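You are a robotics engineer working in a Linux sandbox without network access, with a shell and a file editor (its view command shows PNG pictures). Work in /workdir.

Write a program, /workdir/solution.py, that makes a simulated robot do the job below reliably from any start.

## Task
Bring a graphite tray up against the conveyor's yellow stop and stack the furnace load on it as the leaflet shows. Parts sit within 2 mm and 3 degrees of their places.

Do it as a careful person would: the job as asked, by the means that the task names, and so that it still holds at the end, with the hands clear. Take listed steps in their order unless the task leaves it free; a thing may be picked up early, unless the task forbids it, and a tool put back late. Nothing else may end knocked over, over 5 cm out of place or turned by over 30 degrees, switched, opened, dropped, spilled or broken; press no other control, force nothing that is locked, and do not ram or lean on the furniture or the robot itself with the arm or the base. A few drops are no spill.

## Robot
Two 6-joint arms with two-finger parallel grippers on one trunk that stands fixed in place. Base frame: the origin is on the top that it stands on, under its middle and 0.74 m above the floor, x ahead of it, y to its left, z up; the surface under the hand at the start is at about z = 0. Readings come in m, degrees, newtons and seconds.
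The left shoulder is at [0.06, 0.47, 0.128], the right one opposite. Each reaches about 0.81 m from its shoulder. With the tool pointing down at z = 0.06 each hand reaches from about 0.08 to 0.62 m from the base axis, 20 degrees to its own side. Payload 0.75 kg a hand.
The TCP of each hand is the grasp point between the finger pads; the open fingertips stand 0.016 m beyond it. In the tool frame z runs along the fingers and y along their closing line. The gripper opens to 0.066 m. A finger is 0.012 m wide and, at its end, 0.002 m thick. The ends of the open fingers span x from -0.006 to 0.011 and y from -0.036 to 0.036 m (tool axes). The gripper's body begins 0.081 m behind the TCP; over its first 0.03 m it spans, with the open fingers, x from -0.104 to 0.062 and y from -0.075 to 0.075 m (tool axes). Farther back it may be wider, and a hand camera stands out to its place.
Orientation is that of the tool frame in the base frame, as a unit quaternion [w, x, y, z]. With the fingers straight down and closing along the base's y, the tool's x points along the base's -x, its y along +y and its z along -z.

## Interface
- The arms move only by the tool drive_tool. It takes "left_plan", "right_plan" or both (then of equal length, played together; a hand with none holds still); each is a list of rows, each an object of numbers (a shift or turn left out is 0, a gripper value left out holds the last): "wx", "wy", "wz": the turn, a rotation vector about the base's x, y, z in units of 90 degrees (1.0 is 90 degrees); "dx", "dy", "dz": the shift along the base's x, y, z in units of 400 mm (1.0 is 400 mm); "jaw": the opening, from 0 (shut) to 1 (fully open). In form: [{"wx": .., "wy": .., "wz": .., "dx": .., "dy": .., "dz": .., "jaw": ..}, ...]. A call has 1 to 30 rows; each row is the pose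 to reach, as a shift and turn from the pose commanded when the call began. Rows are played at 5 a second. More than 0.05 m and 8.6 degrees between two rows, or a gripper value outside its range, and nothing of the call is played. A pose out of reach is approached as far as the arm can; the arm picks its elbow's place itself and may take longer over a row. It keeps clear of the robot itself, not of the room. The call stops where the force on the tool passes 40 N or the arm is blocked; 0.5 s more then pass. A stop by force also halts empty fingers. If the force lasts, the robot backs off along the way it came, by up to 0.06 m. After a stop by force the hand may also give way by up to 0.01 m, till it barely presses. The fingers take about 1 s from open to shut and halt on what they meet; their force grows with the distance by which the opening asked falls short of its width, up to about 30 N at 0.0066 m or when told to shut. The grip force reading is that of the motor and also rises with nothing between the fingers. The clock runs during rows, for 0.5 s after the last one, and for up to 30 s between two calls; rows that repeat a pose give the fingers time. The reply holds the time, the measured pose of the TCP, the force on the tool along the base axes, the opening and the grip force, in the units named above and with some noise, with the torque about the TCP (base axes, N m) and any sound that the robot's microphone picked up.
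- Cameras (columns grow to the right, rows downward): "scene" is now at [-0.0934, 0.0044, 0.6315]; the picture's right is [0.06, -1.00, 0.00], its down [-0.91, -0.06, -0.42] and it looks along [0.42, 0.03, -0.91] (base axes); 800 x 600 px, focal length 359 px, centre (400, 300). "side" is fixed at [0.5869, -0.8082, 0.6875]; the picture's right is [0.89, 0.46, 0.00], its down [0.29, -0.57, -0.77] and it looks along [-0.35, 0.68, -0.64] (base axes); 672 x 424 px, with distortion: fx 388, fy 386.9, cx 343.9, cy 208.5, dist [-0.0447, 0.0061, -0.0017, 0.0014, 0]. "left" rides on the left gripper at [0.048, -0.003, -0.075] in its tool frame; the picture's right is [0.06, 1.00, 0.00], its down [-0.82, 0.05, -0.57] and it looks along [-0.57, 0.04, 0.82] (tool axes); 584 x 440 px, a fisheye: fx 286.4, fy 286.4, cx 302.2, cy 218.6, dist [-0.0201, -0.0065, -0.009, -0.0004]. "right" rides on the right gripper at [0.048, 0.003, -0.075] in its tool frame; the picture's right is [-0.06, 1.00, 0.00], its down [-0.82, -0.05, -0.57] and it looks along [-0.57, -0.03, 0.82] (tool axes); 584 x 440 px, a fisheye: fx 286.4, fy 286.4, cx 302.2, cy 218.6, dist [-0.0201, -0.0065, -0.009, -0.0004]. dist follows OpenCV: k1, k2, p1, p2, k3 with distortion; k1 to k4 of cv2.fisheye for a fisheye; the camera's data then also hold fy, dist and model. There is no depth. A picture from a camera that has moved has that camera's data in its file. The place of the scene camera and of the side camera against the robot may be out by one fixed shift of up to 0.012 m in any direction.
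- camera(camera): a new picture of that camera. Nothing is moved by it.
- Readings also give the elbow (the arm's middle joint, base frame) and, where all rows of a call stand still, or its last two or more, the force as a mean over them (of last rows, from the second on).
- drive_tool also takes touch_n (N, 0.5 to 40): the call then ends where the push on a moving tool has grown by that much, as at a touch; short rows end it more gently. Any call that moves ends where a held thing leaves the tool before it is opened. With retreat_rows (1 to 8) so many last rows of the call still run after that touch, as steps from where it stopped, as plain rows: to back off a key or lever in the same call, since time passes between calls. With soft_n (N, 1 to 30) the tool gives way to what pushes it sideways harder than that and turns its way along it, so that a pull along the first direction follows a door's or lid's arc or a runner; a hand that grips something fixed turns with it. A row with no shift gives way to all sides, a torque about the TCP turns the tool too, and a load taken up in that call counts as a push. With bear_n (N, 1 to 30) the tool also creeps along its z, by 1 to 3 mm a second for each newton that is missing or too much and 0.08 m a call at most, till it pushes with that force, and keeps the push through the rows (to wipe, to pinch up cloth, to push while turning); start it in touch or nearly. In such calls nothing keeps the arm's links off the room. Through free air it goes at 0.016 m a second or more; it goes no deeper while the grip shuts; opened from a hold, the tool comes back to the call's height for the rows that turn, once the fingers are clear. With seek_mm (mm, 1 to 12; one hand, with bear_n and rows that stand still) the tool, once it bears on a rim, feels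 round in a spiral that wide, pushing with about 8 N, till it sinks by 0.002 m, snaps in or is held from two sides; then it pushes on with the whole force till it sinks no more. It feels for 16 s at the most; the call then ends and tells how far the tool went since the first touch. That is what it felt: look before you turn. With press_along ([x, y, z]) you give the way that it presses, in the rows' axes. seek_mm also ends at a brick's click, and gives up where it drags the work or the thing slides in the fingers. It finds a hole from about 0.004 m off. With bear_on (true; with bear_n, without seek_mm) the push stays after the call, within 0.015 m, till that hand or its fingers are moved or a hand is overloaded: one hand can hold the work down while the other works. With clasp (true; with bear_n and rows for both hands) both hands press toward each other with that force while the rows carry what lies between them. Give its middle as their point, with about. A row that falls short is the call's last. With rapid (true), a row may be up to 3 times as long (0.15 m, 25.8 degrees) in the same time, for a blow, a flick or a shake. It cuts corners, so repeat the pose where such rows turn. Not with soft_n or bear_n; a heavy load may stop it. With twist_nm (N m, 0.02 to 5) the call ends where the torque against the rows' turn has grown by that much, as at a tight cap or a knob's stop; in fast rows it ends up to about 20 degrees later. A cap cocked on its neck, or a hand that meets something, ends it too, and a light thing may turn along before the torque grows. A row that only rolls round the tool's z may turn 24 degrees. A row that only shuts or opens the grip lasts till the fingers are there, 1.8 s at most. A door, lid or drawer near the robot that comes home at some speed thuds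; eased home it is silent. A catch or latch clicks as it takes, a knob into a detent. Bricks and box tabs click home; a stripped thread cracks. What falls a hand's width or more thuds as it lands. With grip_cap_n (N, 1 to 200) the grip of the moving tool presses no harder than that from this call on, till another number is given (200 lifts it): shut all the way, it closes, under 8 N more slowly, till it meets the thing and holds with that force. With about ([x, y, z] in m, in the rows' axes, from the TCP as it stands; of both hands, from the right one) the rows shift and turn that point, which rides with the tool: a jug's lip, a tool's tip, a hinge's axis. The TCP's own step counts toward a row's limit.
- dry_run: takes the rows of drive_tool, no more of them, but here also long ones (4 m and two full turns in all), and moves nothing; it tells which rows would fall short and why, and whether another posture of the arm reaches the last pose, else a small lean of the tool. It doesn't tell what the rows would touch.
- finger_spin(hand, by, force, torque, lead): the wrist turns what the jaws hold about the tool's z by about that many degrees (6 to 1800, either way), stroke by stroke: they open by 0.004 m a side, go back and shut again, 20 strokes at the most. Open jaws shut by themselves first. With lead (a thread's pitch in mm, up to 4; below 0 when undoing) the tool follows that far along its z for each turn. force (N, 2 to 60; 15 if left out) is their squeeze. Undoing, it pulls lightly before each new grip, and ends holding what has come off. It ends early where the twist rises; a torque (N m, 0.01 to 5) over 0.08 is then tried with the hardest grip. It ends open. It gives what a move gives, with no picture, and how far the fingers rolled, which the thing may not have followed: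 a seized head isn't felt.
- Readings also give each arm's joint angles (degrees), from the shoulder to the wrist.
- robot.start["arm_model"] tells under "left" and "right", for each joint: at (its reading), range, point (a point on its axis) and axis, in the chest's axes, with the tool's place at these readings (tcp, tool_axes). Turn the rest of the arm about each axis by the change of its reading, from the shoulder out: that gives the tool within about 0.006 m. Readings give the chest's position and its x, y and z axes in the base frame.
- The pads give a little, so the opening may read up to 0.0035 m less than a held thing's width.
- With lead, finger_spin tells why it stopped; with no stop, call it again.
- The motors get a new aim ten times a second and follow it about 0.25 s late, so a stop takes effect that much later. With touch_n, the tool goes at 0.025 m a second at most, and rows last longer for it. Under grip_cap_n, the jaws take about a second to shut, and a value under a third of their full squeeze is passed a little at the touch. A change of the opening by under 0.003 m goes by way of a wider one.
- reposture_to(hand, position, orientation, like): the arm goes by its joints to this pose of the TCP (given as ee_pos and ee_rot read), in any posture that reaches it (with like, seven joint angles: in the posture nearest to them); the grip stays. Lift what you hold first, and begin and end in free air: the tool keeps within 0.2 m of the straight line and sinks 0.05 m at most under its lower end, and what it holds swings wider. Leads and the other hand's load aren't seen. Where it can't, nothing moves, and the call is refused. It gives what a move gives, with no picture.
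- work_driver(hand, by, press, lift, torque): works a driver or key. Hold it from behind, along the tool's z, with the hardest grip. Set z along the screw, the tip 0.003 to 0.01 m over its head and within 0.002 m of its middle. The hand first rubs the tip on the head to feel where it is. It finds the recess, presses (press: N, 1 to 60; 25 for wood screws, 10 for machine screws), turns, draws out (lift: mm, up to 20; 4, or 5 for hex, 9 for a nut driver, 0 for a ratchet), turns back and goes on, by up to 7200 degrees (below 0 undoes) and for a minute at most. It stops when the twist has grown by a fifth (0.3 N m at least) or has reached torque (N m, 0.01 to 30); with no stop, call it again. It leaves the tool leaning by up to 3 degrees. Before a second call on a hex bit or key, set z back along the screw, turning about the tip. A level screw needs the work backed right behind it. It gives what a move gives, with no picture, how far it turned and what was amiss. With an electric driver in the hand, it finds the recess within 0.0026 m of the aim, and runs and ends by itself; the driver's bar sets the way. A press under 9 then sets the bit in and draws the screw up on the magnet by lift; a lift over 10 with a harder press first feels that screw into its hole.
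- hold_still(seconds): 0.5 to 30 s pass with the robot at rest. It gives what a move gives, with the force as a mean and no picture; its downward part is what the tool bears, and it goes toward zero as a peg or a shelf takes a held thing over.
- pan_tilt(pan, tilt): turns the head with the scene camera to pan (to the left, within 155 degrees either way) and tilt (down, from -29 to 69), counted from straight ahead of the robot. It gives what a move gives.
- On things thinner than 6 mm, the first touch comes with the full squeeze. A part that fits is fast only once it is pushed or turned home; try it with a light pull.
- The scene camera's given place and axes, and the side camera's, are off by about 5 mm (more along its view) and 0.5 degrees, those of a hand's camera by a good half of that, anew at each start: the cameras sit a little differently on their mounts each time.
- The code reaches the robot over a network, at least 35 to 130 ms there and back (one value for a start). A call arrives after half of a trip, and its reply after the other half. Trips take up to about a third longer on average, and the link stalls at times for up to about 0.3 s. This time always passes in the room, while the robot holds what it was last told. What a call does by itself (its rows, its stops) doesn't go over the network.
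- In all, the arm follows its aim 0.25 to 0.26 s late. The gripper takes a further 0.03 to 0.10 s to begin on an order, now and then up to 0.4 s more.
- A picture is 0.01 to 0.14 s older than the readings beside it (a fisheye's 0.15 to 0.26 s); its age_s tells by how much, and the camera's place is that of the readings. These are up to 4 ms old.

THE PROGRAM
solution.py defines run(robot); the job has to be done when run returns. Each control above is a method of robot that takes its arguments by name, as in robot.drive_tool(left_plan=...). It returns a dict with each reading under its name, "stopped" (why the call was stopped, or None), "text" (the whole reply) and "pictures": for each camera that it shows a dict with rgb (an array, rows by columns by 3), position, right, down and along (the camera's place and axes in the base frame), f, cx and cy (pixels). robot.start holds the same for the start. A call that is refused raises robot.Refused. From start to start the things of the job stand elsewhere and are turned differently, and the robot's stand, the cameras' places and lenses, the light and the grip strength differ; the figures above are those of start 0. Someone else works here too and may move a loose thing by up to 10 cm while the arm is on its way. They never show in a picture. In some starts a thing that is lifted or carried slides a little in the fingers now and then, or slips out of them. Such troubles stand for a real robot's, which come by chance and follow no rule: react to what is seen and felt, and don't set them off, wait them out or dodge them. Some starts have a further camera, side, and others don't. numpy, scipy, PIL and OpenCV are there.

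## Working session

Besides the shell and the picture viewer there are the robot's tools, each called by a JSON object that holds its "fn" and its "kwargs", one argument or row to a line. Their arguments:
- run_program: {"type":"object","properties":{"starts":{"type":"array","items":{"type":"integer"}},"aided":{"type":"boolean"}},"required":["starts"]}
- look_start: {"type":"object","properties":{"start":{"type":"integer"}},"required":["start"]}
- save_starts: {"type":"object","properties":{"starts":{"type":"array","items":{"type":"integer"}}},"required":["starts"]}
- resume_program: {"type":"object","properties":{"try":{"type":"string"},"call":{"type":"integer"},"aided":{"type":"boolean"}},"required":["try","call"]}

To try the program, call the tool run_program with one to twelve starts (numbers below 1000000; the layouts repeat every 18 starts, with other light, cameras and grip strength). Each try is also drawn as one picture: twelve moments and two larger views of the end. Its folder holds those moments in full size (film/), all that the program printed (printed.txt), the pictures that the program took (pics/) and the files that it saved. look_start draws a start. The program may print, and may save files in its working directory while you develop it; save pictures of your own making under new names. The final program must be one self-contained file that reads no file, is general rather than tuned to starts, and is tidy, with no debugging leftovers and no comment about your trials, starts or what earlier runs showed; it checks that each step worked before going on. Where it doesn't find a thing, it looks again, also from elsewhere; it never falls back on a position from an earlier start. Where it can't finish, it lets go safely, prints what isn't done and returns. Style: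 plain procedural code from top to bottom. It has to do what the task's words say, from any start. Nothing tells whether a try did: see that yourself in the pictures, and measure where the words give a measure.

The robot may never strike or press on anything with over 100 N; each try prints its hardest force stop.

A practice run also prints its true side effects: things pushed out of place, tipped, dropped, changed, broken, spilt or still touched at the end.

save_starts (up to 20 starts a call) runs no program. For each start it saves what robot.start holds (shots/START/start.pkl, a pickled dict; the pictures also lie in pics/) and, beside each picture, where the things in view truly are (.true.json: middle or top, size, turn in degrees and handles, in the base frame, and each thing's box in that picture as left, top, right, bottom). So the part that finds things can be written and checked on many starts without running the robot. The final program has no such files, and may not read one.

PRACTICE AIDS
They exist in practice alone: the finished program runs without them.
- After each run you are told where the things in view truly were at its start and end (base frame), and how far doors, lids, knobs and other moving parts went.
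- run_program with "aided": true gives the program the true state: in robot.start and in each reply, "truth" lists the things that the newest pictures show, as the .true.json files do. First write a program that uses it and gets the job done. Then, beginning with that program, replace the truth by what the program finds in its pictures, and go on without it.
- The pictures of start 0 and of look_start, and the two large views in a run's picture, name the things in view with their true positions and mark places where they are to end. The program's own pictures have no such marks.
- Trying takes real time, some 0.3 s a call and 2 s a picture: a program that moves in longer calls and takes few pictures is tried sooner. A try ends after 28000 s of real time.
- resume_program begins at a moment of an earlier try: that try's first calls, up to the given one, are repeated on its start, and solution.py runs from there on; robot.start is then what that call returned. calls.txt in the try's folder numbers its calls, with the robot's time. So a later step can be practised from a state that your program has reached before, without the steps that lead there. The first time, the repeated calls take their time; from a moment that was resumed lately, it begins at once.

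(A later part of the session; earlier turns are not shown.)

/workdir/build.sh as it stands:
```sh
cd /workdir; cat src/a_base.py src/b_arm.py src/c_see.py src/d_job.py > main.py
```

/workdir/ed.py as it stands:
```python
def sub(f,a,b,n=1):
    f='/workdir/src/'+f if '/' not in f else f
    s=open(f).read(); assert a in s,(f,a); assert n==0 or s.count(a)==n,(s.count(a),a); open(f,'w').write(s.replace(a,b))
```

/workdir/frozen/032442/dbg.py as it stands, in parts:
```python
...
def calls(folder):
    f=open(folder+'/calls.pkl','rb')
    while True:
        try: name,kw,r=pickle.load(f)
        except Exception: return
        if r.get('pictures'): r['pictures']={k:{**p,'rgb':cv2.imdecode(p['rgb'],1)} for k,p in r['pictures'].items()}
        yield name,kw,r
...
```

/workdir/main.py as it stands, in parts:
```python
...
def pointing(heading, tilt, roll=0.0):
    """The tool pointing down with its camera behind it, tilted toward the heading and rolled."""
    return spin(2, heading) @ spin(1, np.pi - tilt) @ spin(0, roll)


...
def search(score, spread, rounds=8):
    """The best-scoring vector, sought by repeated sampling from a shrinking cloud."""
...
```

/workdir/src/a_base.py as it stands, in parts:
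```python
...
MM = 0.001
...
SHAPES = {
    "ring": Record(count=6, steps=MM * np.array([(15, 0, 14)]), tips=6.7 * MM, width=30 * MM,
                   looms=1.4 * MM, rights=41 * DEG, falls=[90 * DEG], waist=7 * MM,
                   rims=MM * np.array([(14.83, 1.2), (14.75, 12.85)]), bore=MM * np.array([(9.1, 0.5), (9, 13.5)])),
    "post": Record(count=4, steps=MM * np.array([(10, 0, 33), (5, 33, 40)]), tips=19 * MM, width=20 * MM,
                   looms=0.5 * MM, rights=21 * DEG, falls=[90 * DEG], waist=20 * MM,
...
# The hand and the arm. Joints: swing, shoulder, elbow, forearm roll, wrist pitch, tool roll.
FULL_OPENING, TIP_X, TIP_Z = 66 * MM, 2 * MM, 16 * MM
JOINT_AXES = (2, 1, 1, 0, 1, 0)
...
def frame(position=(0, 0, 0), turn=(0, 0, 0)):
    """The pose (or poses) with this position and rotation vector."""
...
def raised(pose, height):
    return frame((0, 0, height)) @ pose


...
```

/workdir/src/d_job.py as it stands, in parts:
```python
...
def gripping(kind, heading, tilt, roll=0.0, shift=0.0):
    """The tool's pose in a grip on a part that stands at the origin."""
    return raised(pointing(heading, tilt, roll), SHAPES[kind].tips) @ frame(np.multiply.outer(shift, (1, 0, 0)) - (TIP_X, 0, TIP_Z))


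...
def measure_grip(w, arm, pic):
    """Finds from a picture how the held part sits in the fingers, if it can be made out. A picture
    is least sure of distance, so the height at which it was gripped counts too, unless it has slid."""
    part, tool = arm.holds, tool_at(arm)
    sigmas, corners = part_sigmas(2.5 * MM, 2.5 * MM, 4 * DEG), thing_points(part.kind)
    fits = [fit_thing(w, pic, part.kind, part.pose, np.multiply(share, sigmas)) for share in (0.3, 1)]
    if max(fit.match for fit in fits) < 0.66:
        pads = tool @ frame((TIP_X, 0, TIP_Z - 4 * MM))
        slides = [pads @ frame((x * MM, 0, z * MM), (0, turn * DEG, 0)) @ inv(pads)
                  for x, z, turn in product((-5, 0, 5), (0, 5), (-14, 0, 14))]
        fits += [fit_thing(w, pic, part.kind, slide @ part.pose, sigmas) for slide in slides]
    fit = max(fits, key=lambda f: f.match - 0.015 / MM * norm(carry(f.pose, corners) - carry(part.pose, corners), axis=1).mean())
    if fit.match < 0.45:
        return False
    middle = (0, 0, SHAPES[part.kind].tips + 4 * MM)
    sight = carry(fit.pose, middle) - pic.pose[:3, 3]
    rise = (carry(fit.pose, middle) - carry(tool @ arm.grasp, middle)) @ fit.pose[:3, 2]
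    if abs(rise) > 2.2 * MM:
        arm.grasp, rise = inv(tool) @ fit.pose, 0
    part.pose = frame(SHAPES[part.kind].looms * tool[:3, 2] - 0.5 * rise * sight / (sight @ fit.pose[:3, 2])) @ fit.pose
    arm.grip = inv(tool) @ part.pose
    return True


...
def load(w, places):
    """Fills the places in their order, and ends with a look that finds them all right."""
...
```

```bash
cd /workdir; cat > tmp/cl.py <<'E'
import sys,pickle,numpy as np
run,a,b=sys.argv[1],int(sys.argv[2]),int(sys.argv[3])
f=open(run+'/calls.pkl','rb'); i=0
while True:
    try: n,kw,r=pickle.load(f)
    except Exception: break
    i+=1
    if a<=i<=b:
        h='right' if 'right' in str(kw)[:30] else 'left'
        print(i,n,h,r.get('t'),r.get(h+'_ee_pos'),r.get(h+'_grip_width'),r.get(h+'_finger_force'),r.get(h+'_ft_force'),r.get('stopped'),[ (t['centre'],t['tilt']) for t in (r.get('truth') or []) if 'ring' in t['name'] and abs(t['centre'][0]-float(sys.argv[4]))<.06 and abs(t['centre'][1]-float(sys.argv[5]))<.06])
E
python3 tmp/cl.py runs/018_start57 88 100 .265 -.355; ls runs/018_start57/pics | head -50; ls runs/018_start57
```

```text
88 drive_tool right 197.9 [0.2417, -0.372, 0.0684] 0.0661 0.0 [3.0, 1.5, 0.2] None [([0.265, -0.355, 0.007], 0)]
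89 camera right None None None None None None [([0.265, -0.355, 0.007], 0)]
90 drive_tool right 199.7 [0.2416, -0.3723, 0.0682] 0.0459 0.2 [1.1, -0.2, 0.6] None [([0.265, -0.355, 0.007], 0)]
91 drive_tool right 202.6 [0.2443, -0.3671, 0.0551] 0.0459 0.2 [-0.4, -0.4, 2.6] None [([0.265, -0.355, 0.007], 0)]
92 drive_tool right 205.4 [0.246, -0.3674, 0.0573] 0.0459 0.2 [0.7, 2.0, 0.9] None [([0.265, -0.355, 0.007], 0)]
93 camera right None None None None None None [([0.265, -0.355, 0.007], 0)]
94 drive_tool right 208.5 [0.2586, -0.3596, 0.0278] 0.0459 0.0 [0.4, 0.5, 2.9] None [([0.265, -0.355, 0.007], 0)]
95 drive_tool right 209.9 [0.2591, -0.3589, 0.0287] 0.0 22.9 [0.4, -0.9, 3.8] None [([0.277, -0.347, 0.007], 0)]
96 drive_tool right 211.4 [0.2589, -0.359, 0.0285] 0.0453 0.1 [1.0, 0.7, 1.4] None [([0.277, -0.347, 0.007], 0)]
97 drive_tool right 214.4 [0.2405, -0.3691, 0.0738] 0.0453 0.1 [0.7, 1.0, -3.3] None [([0.277, -0.347, 0.007], 0)]
98 drive_tool right 219.7 [0.2053, -0.1832, 0.0681] 0.0651 0.0 [-1.5, -3.2, 1.0] None [([0.277, -0.347, 0.007], 0)]
99 camera right None None None None None None [([0.277, -0.347, 0.007], 0)]
100 drive_tool right 221.6 [0.2055, -0.1826, 0.0679] 0.0455 0.0 [-1.0, -2.2, 1.1] None [([0.277, -0.347, 0.007], 0)]
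000_left.json
000_left.png
000_right.json
000_right.png
000_scene.json
000_scene.png
000_side.json
000_side.png
006_scene.json
006_scene.png
007_scene.json
007_scene.png
010_left.json
010_left.png
012_left.json
012_left.png
015_left.json
015_left.png
017_left.json
017_left.png
021_left.json
021_left.png
023_left.json
023_left.png
027_right.json
027_right.png
030_right.json
030_right.png
033_right.json
033_right.png
035_right.json
035_right.png
038_right.json
038_right.png
041_right.json
041_right.png
043_right.json
043_right.png
046_right.json
046_right.png
049_right.json
049_right.png
053_left.json
053_left.png
057_right.json
057_right.png
060_left.json
060_left.png
066_left.json
066_left.png
calls.pkl
calls.txt
film
film.png
log.txt
pics
printed.txt
solution.py
```

```bash
cd /workdir; ls runs/018_start57/pics | grep -E "^(08|09)"; python3 - <<'E'
import cv2,glob,numpy as np
fs=[f for f in sorted(glob.glob('/workdir/runs/018_start57/pics/09*_right.png'))][:2]
fs=['/workdir/runs/018_start57/pics/089_right.png']+fs
ims=[cv2.imread(f) for f in fs if cv2.imread(f) is not None]
cv2.imwrite('/workdir/tmp/m.png',np.hstack(ims[:2]))
E
grep CAL runs/018_start57/log.txt runs/016_start39/log.txt; grep -E "CLOSED|inhand" runs/018_start57/log.txt | head -20
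```

```text
082_right.json
082_right.png
083_left.json
083_left.png
086_right.json
086_right.png
092_right.json
092_right.png
095_right.json
095_right.png
097_right.json
097_right.png
099_right.json
099_right.png
runs/018_start57/log.txt:[18 33s] CAL left [95, 93, 95, 97, 95] [-0.95  0.52 -0.03  2.61 -0.47  0.37] mount [ 46.43   2.49 -81.09] base [-3.76  0.06 -1.01] [ 0.1  -0.28 -0.04]
runs/018_start57/log.txt:[27 57s] CAL right [93, 96, 94, 93] [ 0.06 -0.11 -0.29 -1.17  0.1  -3.38] mount [ 48.01   3.6  -83.08] base [-1.23  1.62 -4.17] [0.01 0.38 0.03]
runs/016_start39/log.txt:[15 30s] CAL left [93, 91, 96, 97, 95] [ 0.36  0.74 -0.3   2.43 -0.38  0.52] mount [ 46.45  -2.85 -78.82] base [-0.63  0.41 -1.79] [ 0.06 -0.23  0.02]
runs/016_start39/log.txt:[24 55s] CAL right [94, 94, 91, 92] [-0.3  -0.09 -0.48 -1.06  0.33 -3.91] mount [ 47.02   1.71 -78.25] base [ 1.06  3.31 -4.47] [0.08 0.44 0.02]
[51 126s] CLOSED tray 13.7 grip [ 1.6   0.   22.03] [ 0. -0. -1.]
[104 230s] CLOSED ring 28.0 grip [ 7.13  0.   22.12] [-0.42  0.   -0.91]
[106 233s] inhand True [ 7.61  0.05 23.58] [-24.53   0.49] grasp [ 7.13  0.   22.12]
[108 238s] inhand True [ 7.88  0.03 23.61] [-25.22  -0.04] grasp [ 7.13  0.   22.12]
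[112 246s] inhand True [ 7.66  0.14 23.46] [-24.84  -0.05] grasp [ 7.13  0.   22.12]
[123 267s] CLOSED ring 27.9 grip [ 3.45  0.   23.42] [-0.26  0.   -0.97]
[125 270s] inhand True [ 1.98 -0.03 24.74] [-15.15  -0.17] grasp [ 3.45  0.   23.42]
[127 274s] inhand True [ 1.94 -0.07 24.99] [-14.96   0.14] grasp [ 3.45  0.   23.42]
[137 300s] inhand True [ 1.9  -0.11 25.06] [-15.02  -0.13] grasp [ 3.45  0.   23.42]
[150 324s] CLOSED ring 28.3 grip [ 2.69  0.   22.06] [-0.25  0.   -0.97]
[152 327s] inhand True [ 2.07  0.01 23.38] [-14.79  -0.31] grasp [ 2.69  0.   22.06]
[154 331s] inhand True [ 2.1  -0.03 23.35] [-14.81   0.11] grasp [ 2.69  0.   22.06]
[159 342s] inhand True [ 1.98 -0.13 23.49] [-14.82   0.03] grasp [ 2.69  0.   22.06]
[171 366s] CLOSED ring 28.6 grip [ 3.27  0.   23.52] [-0.09  0.   -1.  ]
[173 370s] inhand True [ 3.36 -0.14 24.08] [-5.17  0.7 ] grasp [ 3.27  0.   23.52]
[175 375s] inhand True [ 3.42 -0.24 24.25] [-5.63  0.46] grasp [ 3.27  0.   23.52]
[180 386s] inhand True [ 3.21 -0.18 24.51] [-5.33  0.27] grasp [ 3.27  0.   23.52]
[192 408s] CLOSED ring 28.9 grip [ 2.11  0.   22.68] [-0.08  0.   -1.  ]
[194 411s] inhand True [ 1.57 -0.21 23.62] [-4.9   0.91] grasp [ 2.11  0.   22.68]
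[196 416s] inhand True [ 1.6  -0.23 23.67] [-5.14  0.48] grasp [ 2.11  0.   22.68][ WARN:0@0.020] global loadsave.cpp:275 findDecoder imread_('/workdir/runs/018_start57/pics/089_right.png'): can't open/read file: check file path/integrity
```

View /workdir/tmp/m.png

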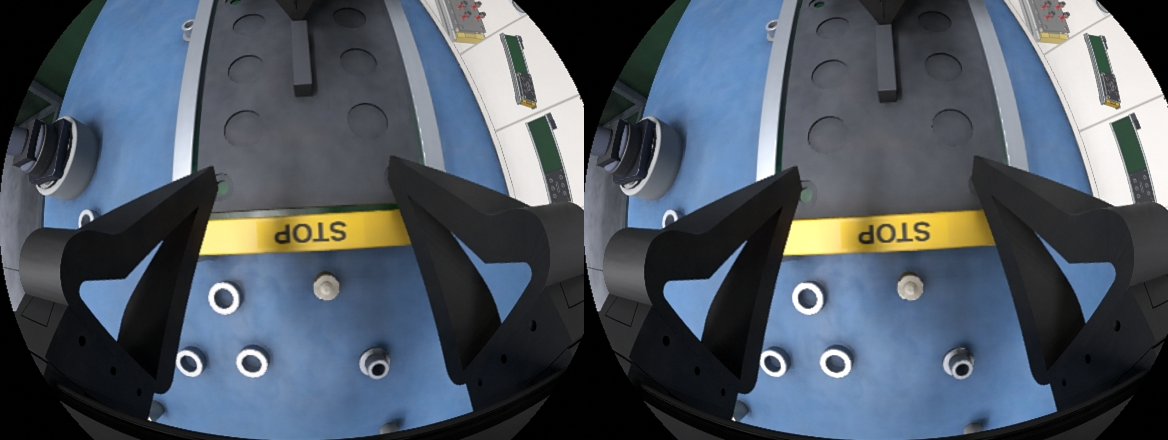

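```bash
cd /workdir; cat dbg.py | head -40; ls runs/018_start57/pics | grep png | sed -n 22,42p | tr '\n' ' '
```

```text
"""Development wrapper: records replies so that a run can be replayed offline."""
import pickle, time, sys, os, traceback, numpy as np, cv2
class Tap:
    def __init__(s, robot):
        s._r=robot; s.start=robot.start; s.Refused=robot.Refused; s.n=0; s.t=0; s.f=open('calls.pkl','wb'); s._put('start',{},robot.start); s.truth=robot.start.get('truth')
    def _put(s,name,kw,r):
        r=dict(r)
        if r.get('pictures'): r['pictures']={k:{**p,'rgb':cv2.imencode('.png',np.asarray(p['rgb']))[1]} for k,p in r['pictures'].items()}
        pickle.dump((name,kw,r),s.f); s.f.flush()
    def __getattr__(s,name):
        def call(**kw):
            r=getattr(s._r,name)(**kw); s.n+=1; s.t=r.get('t',s.t); s.truth=r.get('truth',s.truth); s._put(name,kw,r); return r
        return call
def calls(folder):
    f=open(folder+'/calls.pkl','rb')
    while True:
        try: name,kw,r=pickle.load(f)
        except Exception: return
        if r.get('pictures'): r['pictures']={k:{**p,'rgb':cv2.imdecode(p['rgb'],1)} for k,p in r['pictures'].items()}
        yield name,kw,r
class End(BaseException): pass
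class Replay:
    class Refused(Exception): pass
    def __init__(s,folder):
        s.it=calls(folder); s.start=next(s.it)[2]; s.n=0; s.t=0; s.truth=s.start.get('truth')
    def __getattr__(s,name):
        def call(**kw):
            try: n,k,r=next(s.it)
            except StopIteration: raise End('end')
            if n!=name: raise End(f'diverged at {s.n}: {name} vs {n}')
            s.n+=1; s.t=r.get('t',s.t); s.truth=r.get('truth',s.truth); return r
        return call
053_left.png 057_right.png 060_left.png 066_left.png 073_right.png 082_right.png 083_left.png 086_right.png 092_right.png 095_right.png 097_right.png 099_right.png 101_right.png 103_right.png 107_right.png 111_right.png 116_right.png 123_right.png 126_right.png 132_right.png 134_right.png 
```

```bash
cd /workdir; python3 - <<'E'
import cv2,numpy as np,dbg
ims=[]
for run,idx in (('018_start57',(92,103)),('016_start39',(93,103))):
    row=[]
    for i,(n,k,r) in enumerate(dbg.calls('runs/'+run)):
        if i in idx: row.append(list(r['pictures'].values())[0]['rgb'][...,::-1][100:340,140:460])
        if i>max(idx): break
    ims.append(np.hstack(row))
cv2.imwrite('tmp/m.png',cv2.resize(np.vstack(ims),None,fx=2,fy=2,interpolation=cv2.INTER_CUBIC))
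E
```

```text
Traceback (most recent call last):
  File "<stdin>", line 6, in <module>
IndexError: list index out of range
```

View /workdir/tmp/m.png

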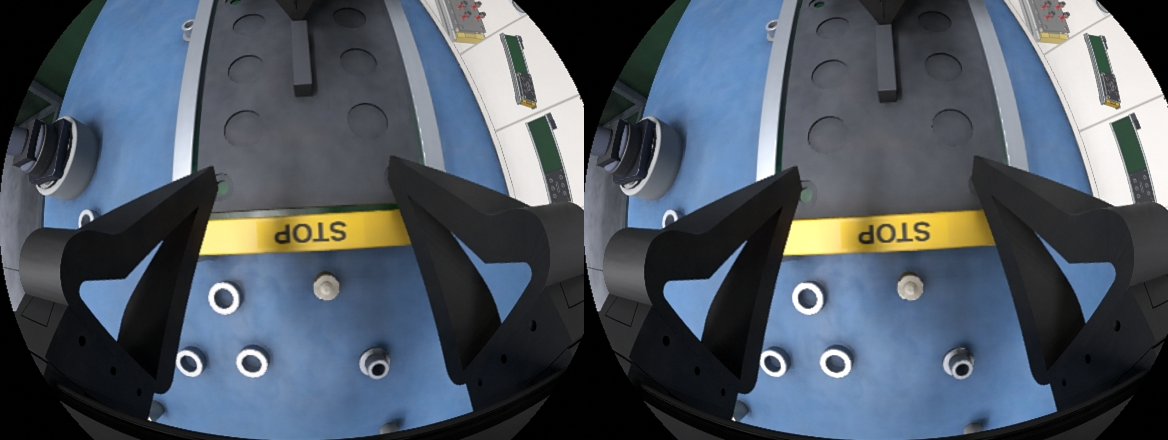

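```bash
cd /workdir; cat > tmp/gs.py <<'E'
import re,glob,sys,numpy as np
np.set_printoptions(suppress=True,precision=1,linewidth=200)
num=lambda s:np.array([float(x) for x in re.findall(r'-?\d+\.?\d*(?:e-?\d+)?',s)])
R={}
for f in sorted(sum((glob.glob(f'runs/{r}_start*/log.txt') for r in sys.argv[1:]),[])):
    if '016_start38' in f: continue
    L=open(f).read().split('\n')
    for i,l in enumerate(L):
        m=re.search(r'descend miss \[(.*?)\].*tilt (\d+)',l)
        if m and 'CLOSED' in L[i+1] and 'tray' not in L[i+1]:
            k=L[i+1].split()[3]; wd=float(L[i+1].split()[4]); g=num(re.search(r'grip \[(.*?)\]',L[i+1]).group(1)); ax=num(L[i+1].split('] [')[-1])
            h=[x for x in L[i+2:i+5] if 'inhand True' in x]
            if not h: continue
            a=re.findall(r'\[(.*?)\]',h[0]); R.setdefault((k,int(m.group(2))),[]).append(np.r_[num(a[1])-g,num(a[2])[0]-np.degrees(ax[0]),wd,num(m.group(1))[2],g[0]])
for k in sorted(R):
    v=np.array(R[k]); print(k,len(v),'mean',v.mean(0),'sd',v.std(0),'min',v.min(0),'max',v.max(0))
E
python3 tmp/gs.py 016 017 018
```

```text
('bush', 0) 27 mean [-0.1 -0.1  0.3  0.2 18.5 -0.   1.2] sd [0.7 0.2 0.5 1.9 0.3 0.9 0.7] min [-1.1 -0.6 -1.6 -7.1 18.  -2.9 -0.7] max [ 2.4  0.4  1.1  2.1 19.   1.2  2.3]
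('bush', 5) 37 mean [-0.2 -0.1  0.1  0.9 18.6  0.2  2.3] sd [0.6 0.3 0.8 0.8 0.3 1.  1.4] min [-1.9 -0.9 -2.4 -1.5 18.  -2.5 -4.1] max [ 1.5  0.6  1.7  2.4 19.3  2.5  4.5]
('bush', 10) 14 mean [-0.4 -0.1  0.1  1.8 18.6  0.6  2.7] sd [0.6 0.2 1.2 3.6 0.3 1.8 1.5] min [-1.7 -0.3 -4.1 -0.7 18.1 -2.2 -0.6] max [ 0.5  0.2  1.4 14.  19.1  6.2  4.7]
('bush', 11) 2 mean [ 0.8 -0.9  0.8 -1.2 19.4  0.1  1.5] sd [0.3 0.1 0.1 0.1 0.  0.  0.7] min [ 0.5 -1.   0.7 -1.3 19.4  0.1  0.8] max [ 1.1 -0.8  0.9 -1.1 19.4  0.2  2.2]
('bush', 15) 25 mean [-0.3 -0.1  0.8  0.5 18.6  0.7  5. ] sd [0.8 0.2 1.  1.4 0.3 1.1 1.3] min [-2.5 -0.5 -0.  -3.8 17.8 -1.4  2.5] max [ 0.9  0.4  3.9  3.6 19.1  2.6  6.8]
('bush', 20) 19 mean [-0.5 -0.1  0.5  0.9 18.5  1.1  5.2] sd [1.  0.2 1.2 1.4 0.2 0.8 3.1] min [-3.  -0.8 -2.9 -1.  18.2 -0.1 -3.7] max [ 1.6  0.3  2.6  4.1 19.1  3.   8.1]
('bush', 25) 10 mean [-0.6 -0.1  0.8  1.6 18.5  1.   7.5] sd [1.8 0.2 2.1 3.5 0.3 0.6 0.6] min [-5.4 -0.6 -2.4 -0.1 18.1 -0.3  6.3] max [ 1.6  0.2  6.3 12.  18.9  1.8  8.3]
('bush', 30) 3 mean [ 0.1  0.1  1.1 -0.4 18.5  0.7  7.8] sd [0.5 0.1 0.2 1.2 0.4 0.2 1.8] min [-0.4 -0.1  1.  -2.  18.1  0.3  5.3] max [ 0.7  0.2  1.4  0.5 19.   0.9  9.2]
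('post', 0) 63 mean [-0.3 -0.2  0.4 -0.  18.5 -0.1  1.2] sd [0.4 0.3 0.4 0.4 0.2 0.9 0.9] min [-1.3 -0.9 -0.6 -1.  18.  -2.7 -0.7] max [ 0.5  0.3  1.3  0.8 18.8  1.4  3.9]
('post', 5) 8 mean [-0.1 -0.1  0.3 -0.1 18.5  0.7  1.9] sd [0.2 0.1 0.3 0.4 0.2 0.7 1.9] min [-0.4 -0.3 -0.2 -0.9 18.2 -1.1 -1.3] max [ 0.1  0.2  0.6  0.3 18.8  1.4  4. ]
('post', 10) 2 mean [-0.3 -0.2  0.4 -0.1 18.5  0.1  1. ] sd [0.5 0.  0.1 0.1 0.2 1.1 4.4] min [-0.9 -0.3  0.2 -0.2 18.4 -1.  -3.4] max [ 0.2 -0.2  0.5 -0.  18.7  1.2  5.4]
('post', 15) 5 mean [ 0.  -0.1  0.5 -0.5 18.6 -0.2  6.5] sd [0.4 0.1 0.3 0.6 0.2 0.8 1.4] min [-0.4 -0.3  0.  -1.5 18.3 -1.6  4.8] max [ 0.8  0.1  0.9  0.5 18.8  0.7  8.4]
('post', 20) 1 mean [ 0.2 -0.4  0.3 -0.  18.7  1.4 10. ] sd [0. 0. 0. 0. 0. 0. 0.] min [ 0.2 -0.4  0.3 -0.  18.7  1.4 10. ] max [ 0.2 -0.4  0.3 -0.  18.7  1.4 10. ]
('post', 25) 21 mean [-0.2 -0.1  0.7 -0.7 18.5  1.  11. ] sd [0.3 0.2 0.6 0.8 0.2 0.5 1. ] min [-0.8 -0.5  0.3 -2.1 18.1 -0.4  8.6] max [ 0.4  0.2  3.3  0.4 18.8  1.5 12.6]
('post', 30) 2 mean [ 0.2 -0.2  0.5 -1.4 18.6  1.  12.5] sd [0.  0.  0.1 0.3 0.1 0.4 0.7] min [ 0.1 -0.2  0.4 -1.7 18.5  0.6 11.9] max [ 0.2 -0.2  0.5 -1.1 18.6  1.4 13.2]
('ring', 0) 26 mean [ 0.4 -0.  -0.1 -0.4 28.5 -0.   1.2] sd [0.8 0.2 1.1 1.2 0.4 1.1 0.8] min [-0.6 -0.3 -2.8 -6.3 27.7 -2.1 -0.4] max [ 3.3  0.4  1.2  0.4 29.1  3.7  3. ]
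('ring', 5) 36 mean [ 0.1 -0.   0.5 -0.4 28.5  0.1  1.8] sd [0.6 0.1 0.9 0.5 0.3 0.8 0.9] min [-1.4 -0.3 -1.7 -3.3 28.  -1.5  0.2] max [ 1.7  0.2  1.4  0.  29.1  1.5  3.6]
('ring', 10) 6 mean [ 0.  -0.1  0.7 -0.3 28.5  0.3  2.5] sd [1.1 0.3 1.  2.3 0.4 0.6 1.3] min [-1.9 -0.7 -1.4 -3.9 27.9 -0.7  0. ] max [ 1.6  0.1  1.7  4.1 29.1  1.1  4.1]
('ring', 15) 39 mean [-0.8 -0.   1.2 -0.4 28.3  0.5  3.4] sd [0.9 0.1 0.3 0.3 0.3 0.7 1.2] min [-3.2 -0.3  0.7 -0.9 27.5 -1.7  1.4] max [ 0.4  0.3  2.1  0.3 28.8  2.1  6.3]
('ring', 20) 5 mean [ 0.2 -0.   0.9  0.3 28.6  0.2  3.7] sd [0.3 0.1 0.4 0.5 0.2 0.9 1. ] min [-0.1 -0.1  0.3 -0.3 28.4 -1.6  2.5] max [ 0.8  0.1  1.3  1.  28.9  1.1  5.6]
('ring', 25) 14 mean [-1.2  0.   1.7 -0.3 27.7  0.5  4.9] sd [1.1 0.1 0.4 0.3 0.5 0.7 1.7] min [-3.7 -0.3  1.1 -0.9 25.9 -0.7  1.4] max [ 0.5  0.2  2.3  0.3 28.1  1.8  7.1]
('ring', 30) 2 mean [-1.  -0.1  1.8  0.7 28.4  0.8  7.2] sd [0.4 0.  0.3 0.4 0.5 0.  0.9] min [-1.4 -0.1  1.5  0.3 27.9  0.8  6.3] max [-0.6 -0.1  2.1  1.  28.8  0.8  8.2]
```

```bash
cd /workdir; ls tmp/*.png | head -50; python3 - <<'E'
import cv2,numpy as np,dbg,re
L=open('runs/018_start53/log.txt').read()
n=int(re.search(r'\[(\d+) \d+s\] card',L).group(1))
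for i,(nm,k,r) in enumerate(dbg.calls('runs/018_start53')):
    if i==n:
        cv2.imwrite('tmp/m.png',cv2.resize(list(r['pictures'].values())[0]['rgb'][...,::-1],None,fx=2,fy=2,interpolation=cv2.INTER_CUBIC)); break
E
```

```text
tmp/a.png
tmp/b.png
tmp/leaf.png
tmp/m.png
tmp/m0.png
tmp/m1.png
tmp/m2.png
```

View /workdir/tmp/m.png

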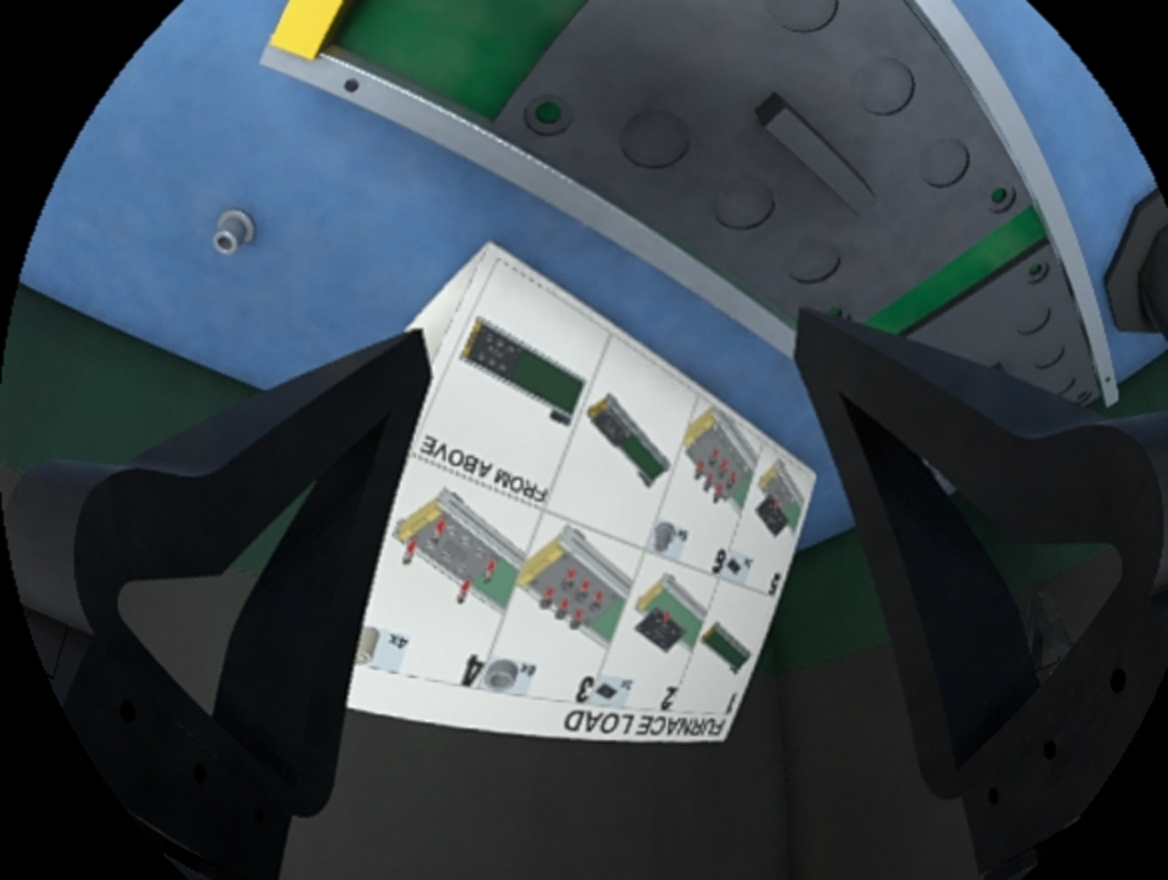

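```bash
cd /workdir; cat > tmp/e10.py <<'E'
import sys; sys.path.insert(0,'/workdir')
from ed import sub
sub('a_base.py','FULL_OPENING, TIP_X, TIP_Z = 66 * MM, 2 * MM, 16 * MM','FULL_OPENING, TIP_X, TIP_Z, PAD_Z = 66 * MM, 2 * MM, 16 * MM, 12 * MM')
sub('d_job.py','''    """The tool's pose in a grip on a part that stands at the origin."""
    return raised(pointing(heading, tilt, roll), SHAPES[kind].tips) @ frame(np.multiply.outer(shift, (1, 0, 0)) - (TIP_X, 0, TIP_Z))
''','''    """The tool's pose in a grip on a part that stands at the origin, with the pads on its diameter."""
    pads = frame(np.multiply.outer(SHAPES[kind].tips + (TIP_Z - PAD_Z) * np.cos(tilt), (0, 0, 1)))
    return pads @ pointing(heading, tilt, roll) @ frame(np.multiply.outer(shift, (1, 0, 0)) - (TIP_X, 0, PAD_Z))
''')
sub('d_job.py','frame((TIP_X, 0, TIP_Z - 4 * MM))','frame((TIP_X, 0, PAD_Z))')
E
python3 tmp/e10.py; sh build.sh; cat > tmp/unused.py <<'E'
import ast,sys,collections
src=open('/workdir/main.py').read(); t=ast.parse(src)
loads=collections.Counter(n.id for n in ast.walk(t) if isinstance(n,ast.Name) and isinstance(n.ctx,ast.Load))
for n in t.body:
    if isinstance(n,(ast.FunctionDef,ast.ClassDef)) and not loads[n.name]: print('unused def',n.name)
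    if isinstance(n,ast.Assign):
        for x in ast.walk(n):
            if isinstance(x,ast.Name) and isinstance(x.ctx,ast.Store) and not loads[x.id]: print('unused global',x.id)
    if isinstance(n,ast.FunctionDef):
        ld={x.id for x in ast.walk(n) if isinstance(x,ast.Name) and isinstance(x.ctx,ast.Load)}
        st={x.id for x in ast.walk(n) if isinstance(x,ast.Name) and isinstance(x.ctx,ast.Store)}|{a.arg for a in ast.walk(n) if isinstance(a,ast.arg)}
        if st-ld-{'_'}: print(n.name,'unused',st-ld-{'_'})
        g={m.name for m in t.body if isinstance(m,ast.FunctionDef)}
        if st&g: print(n.name,'shadows',st&g)
al={x.attr for x in ast.walk(t) if isinstance(x,ast.Attribute) and isinstance(x.ctx,ast.Load)}
ast_={x.attr for x in ast.walk(t) if isinstance(x,ast.Attribute) and isinstance(x.ctx,ast.Store)}|{k.arg for c in ast.walk(t) if isinstance(c,ast.Call) and getattr(c.func,'id','')=='Record' for k in c.keywords}
print('attrs never read',ast_-al)
E
python3 tmp/unused.py; awk 'length>128{print FILENAME":"FNR": "$0}' src/*.py
```

```text
cast shadows {'rays'}
track shadows {'run'}
attrs never read {None}
src/a_base.py:48:                    rims=MM * np.array([(14.85, 1.2), (14.8, 4.2), (10.1, 5.3), (9.63, 21)]), bore=MM * np.array([(6, 0.5), (6, 21.5)])),
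src/a_base.py:273:                 edges.append(line(*[(r * np.cos(a), r * np.sin(a), z) for r, z in (low, high)], int((high[1] - low[1]) / 2 / MM)))
src/b_arm.py:21:                  stance=None, righting=False, unloaded=None, fingers_found=False, pictured_at=np.zeros(6), unexplained=np.eye(4))
src/c_see.py:48:     pic = Record(rgb=np.asarray(data["rgb"]), lens=data, fisheye=data.get("model") == "fisheye", arm=arm, pose=camera_pose(data))
src/c_see.py:83:         spots = ((pixels + along * normals[:, ::-1] * (1, -1))[:, None] + offsets[:, None] * normals[:, None]).astype(np.float32)
src/c_see.py:84:         profile = profile + cv2.remap(pic.soft, spots[..., 0], spots[..., 1], cv2.INTER_CUBIC, borderMode=cv2.BORDER_REPLICATE) / 3
src/c_see.py:223:     keep = (norm(points - camera[:3, 3], axis=1) < 0.45) & ~hidden(camera[:3, 3], points, placed(w.conveyor, conveyor_solids()), -MM)
src/c_see.py:263:             bodies = [in_sight(pic, here, poses[0], conveyor_edges(carry(inv(poses[0]), here[:3, 3]), trays_at), screens()), fingers]
src/c_see.py:264:             bodies += [tray_in_sight(w, pic, here, tray, pose, screens(tray, *load_of(w, tray))) for tray, pose in zip(trays, poses[2:])]
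src/c_see.py:286:     pic.trays = {tray.index: pic.pose @ pose for tray, pose, m, s in zip(trays, seen, matched[2:], shown[2:]) if s > 30 and m > 0.58 * s}
src/c_see.py:353:         return sum((look_up(pic.classes, pixels_of(pic, carry(poses, points)), UNSEEN) == colour).mean(-1) for colour, points in marks)
src/c_see.py:362:                 pose = guess @ planar(search(lambda trials: agreement(guess @ planar(trials)), np.diag([0.012, 0.02, 4 * DEG]) ** 2))
src/c_see.py:420:     strips = [np.vstack([carry(plane, middles(outline) + side * width * outward) for width in (0.005, 0.015, 0.035)]) for side in (-1, 1)]
src/c_see.py:442:     starts, ends = (project(pics[0], carry(inv(arm.mount), points)).reshape(2, -1, 2) for points in (edges[:, :3], edges[:, 3:6]))
src/c_see.py:449:         steps = [look_up(light, pixels + width * outward, 0) - look_up(light, pixels - width * outward, 0) for width in (1.5, 4, 9)]
src/c_see.py:512:     pics = [look_at(w, w.arms[:1], carry(w.conveyor, (0, along + shift, flat)), 0.26, RANDOM.uniform(25, 55) * DEG) for shift in (-0.1, 0.06, 0)]
src/c_see.py:516:                 for front, rear, shift in product(*[MM * np.array([0, 40, 20])] * 2, MM * np.array([0, 12, -12, 24, -24, 36, 48, 60]))]
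src/c_see.py:550:         around = (cv2.GaussianBlur(plain * small, (0, 0), 12) + 1e-4 * small.max()) / (cv2.GaussianBlur(plain, (0, 0), 12) + 1e-4)
src/c_see.py:619:         if fit.sight > 0.5 and fit.match > 0.5 and fit.score > (0.9 if as_before else 1.1) and distance([centre_of(fit)], solids)[0] > 4 * MM:
src/c_see.py:640:     peaks = np.flatnonzero((blob > 0.3) & (blob == cv2.dilate(blob, np.ones((9, 9)))) & (cv2.GaussianBlur(plan, (0, 0), 3) > -0.2))
src/c_see.py:672:         known = [(np.r_[centre_of(part)[:2], ground.height], part) for part in doubted if 0 < centre_of(part)[2] - ground.height < 30 * MM]
src/c_see.py:696:     cells = cells[(reach < 0.69) & (distance(cells, room_solids(w)) > 8 * MM) & (norm(cells[:, :2] - centre[:2], axis=1) < radius)]
src/d_job.py:27:     heading, tilt, roll, shift = grid(np.arange(24) * 15 * DEG, np.arange(len(TILTS)), (-10 * DEG, 0, 10 * DEG), (-2 * MM, 0, 2 * MM)).T
src/d_job.py:41:     across = frame(carry(part.pose, (0, 0, 3 * MM if on_head else shape.waist))) @ pointing(facing_top + heading, tilt, roll) @ inward
src/d_job.py:90:     costs = np.maximum(0, (0.1 if arm.righting else 0.06) - room) / 0.01 + np.maximum(0, np.abs(reach - 0.38) - 0.1).sum(0) / 0.03
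src/d_job.py:97:         options = [(costs[i], *plan_release(w, arm, stance, arm.opening + MM, frame(spots[i]), whims)) for i in np.argsort(costs)[:150:10]]
src/d_job.py:171:     fit = max(fits, key=lambda f: f.match - 0.015 / MM * norm(carry(f.pose, corners) - carry(part.pose, corners), axis=1).mean())
src/d_job.py:270:         if not move_aside(w, [part for part in near if fallen(part) or best_grip(bare, [part], per_move=0)[0] > 5 + 2 * part.failures]):
src/d_job.py:339:             misses = sum(fit.clear and fit.match < 0.55 for fit in fits) - 2 * sum(fit.clear and fit.match > 0.55 for fit in fits)
src/d_job.py:380:         if not move_aside(w, [other for other in loose_parts(w) if any(norm(centre_of(other) - centre_of(part)) < 0.1 for part in parts)]):
src/d_job.py:572:     w.fixtures = [box(LIMIT_AHEAD, 2, -2, 2, 0, 2), box(-2, 2, LIMIT_LEFT, 2, 0.06, 2), drum(0.055, 0, 0.06), drum(0.042, 0, 0.14), mast]
src/d_job.py:586:     pics = calibrate(w, left, [(0.04, 0.28, 0, -7), (0.06, 0.21, 50, -7), (0.08, 0.21, -40, 7), (0.3, 0.24, 30, -22), (0.5, 0.24, -60, -15)])
```

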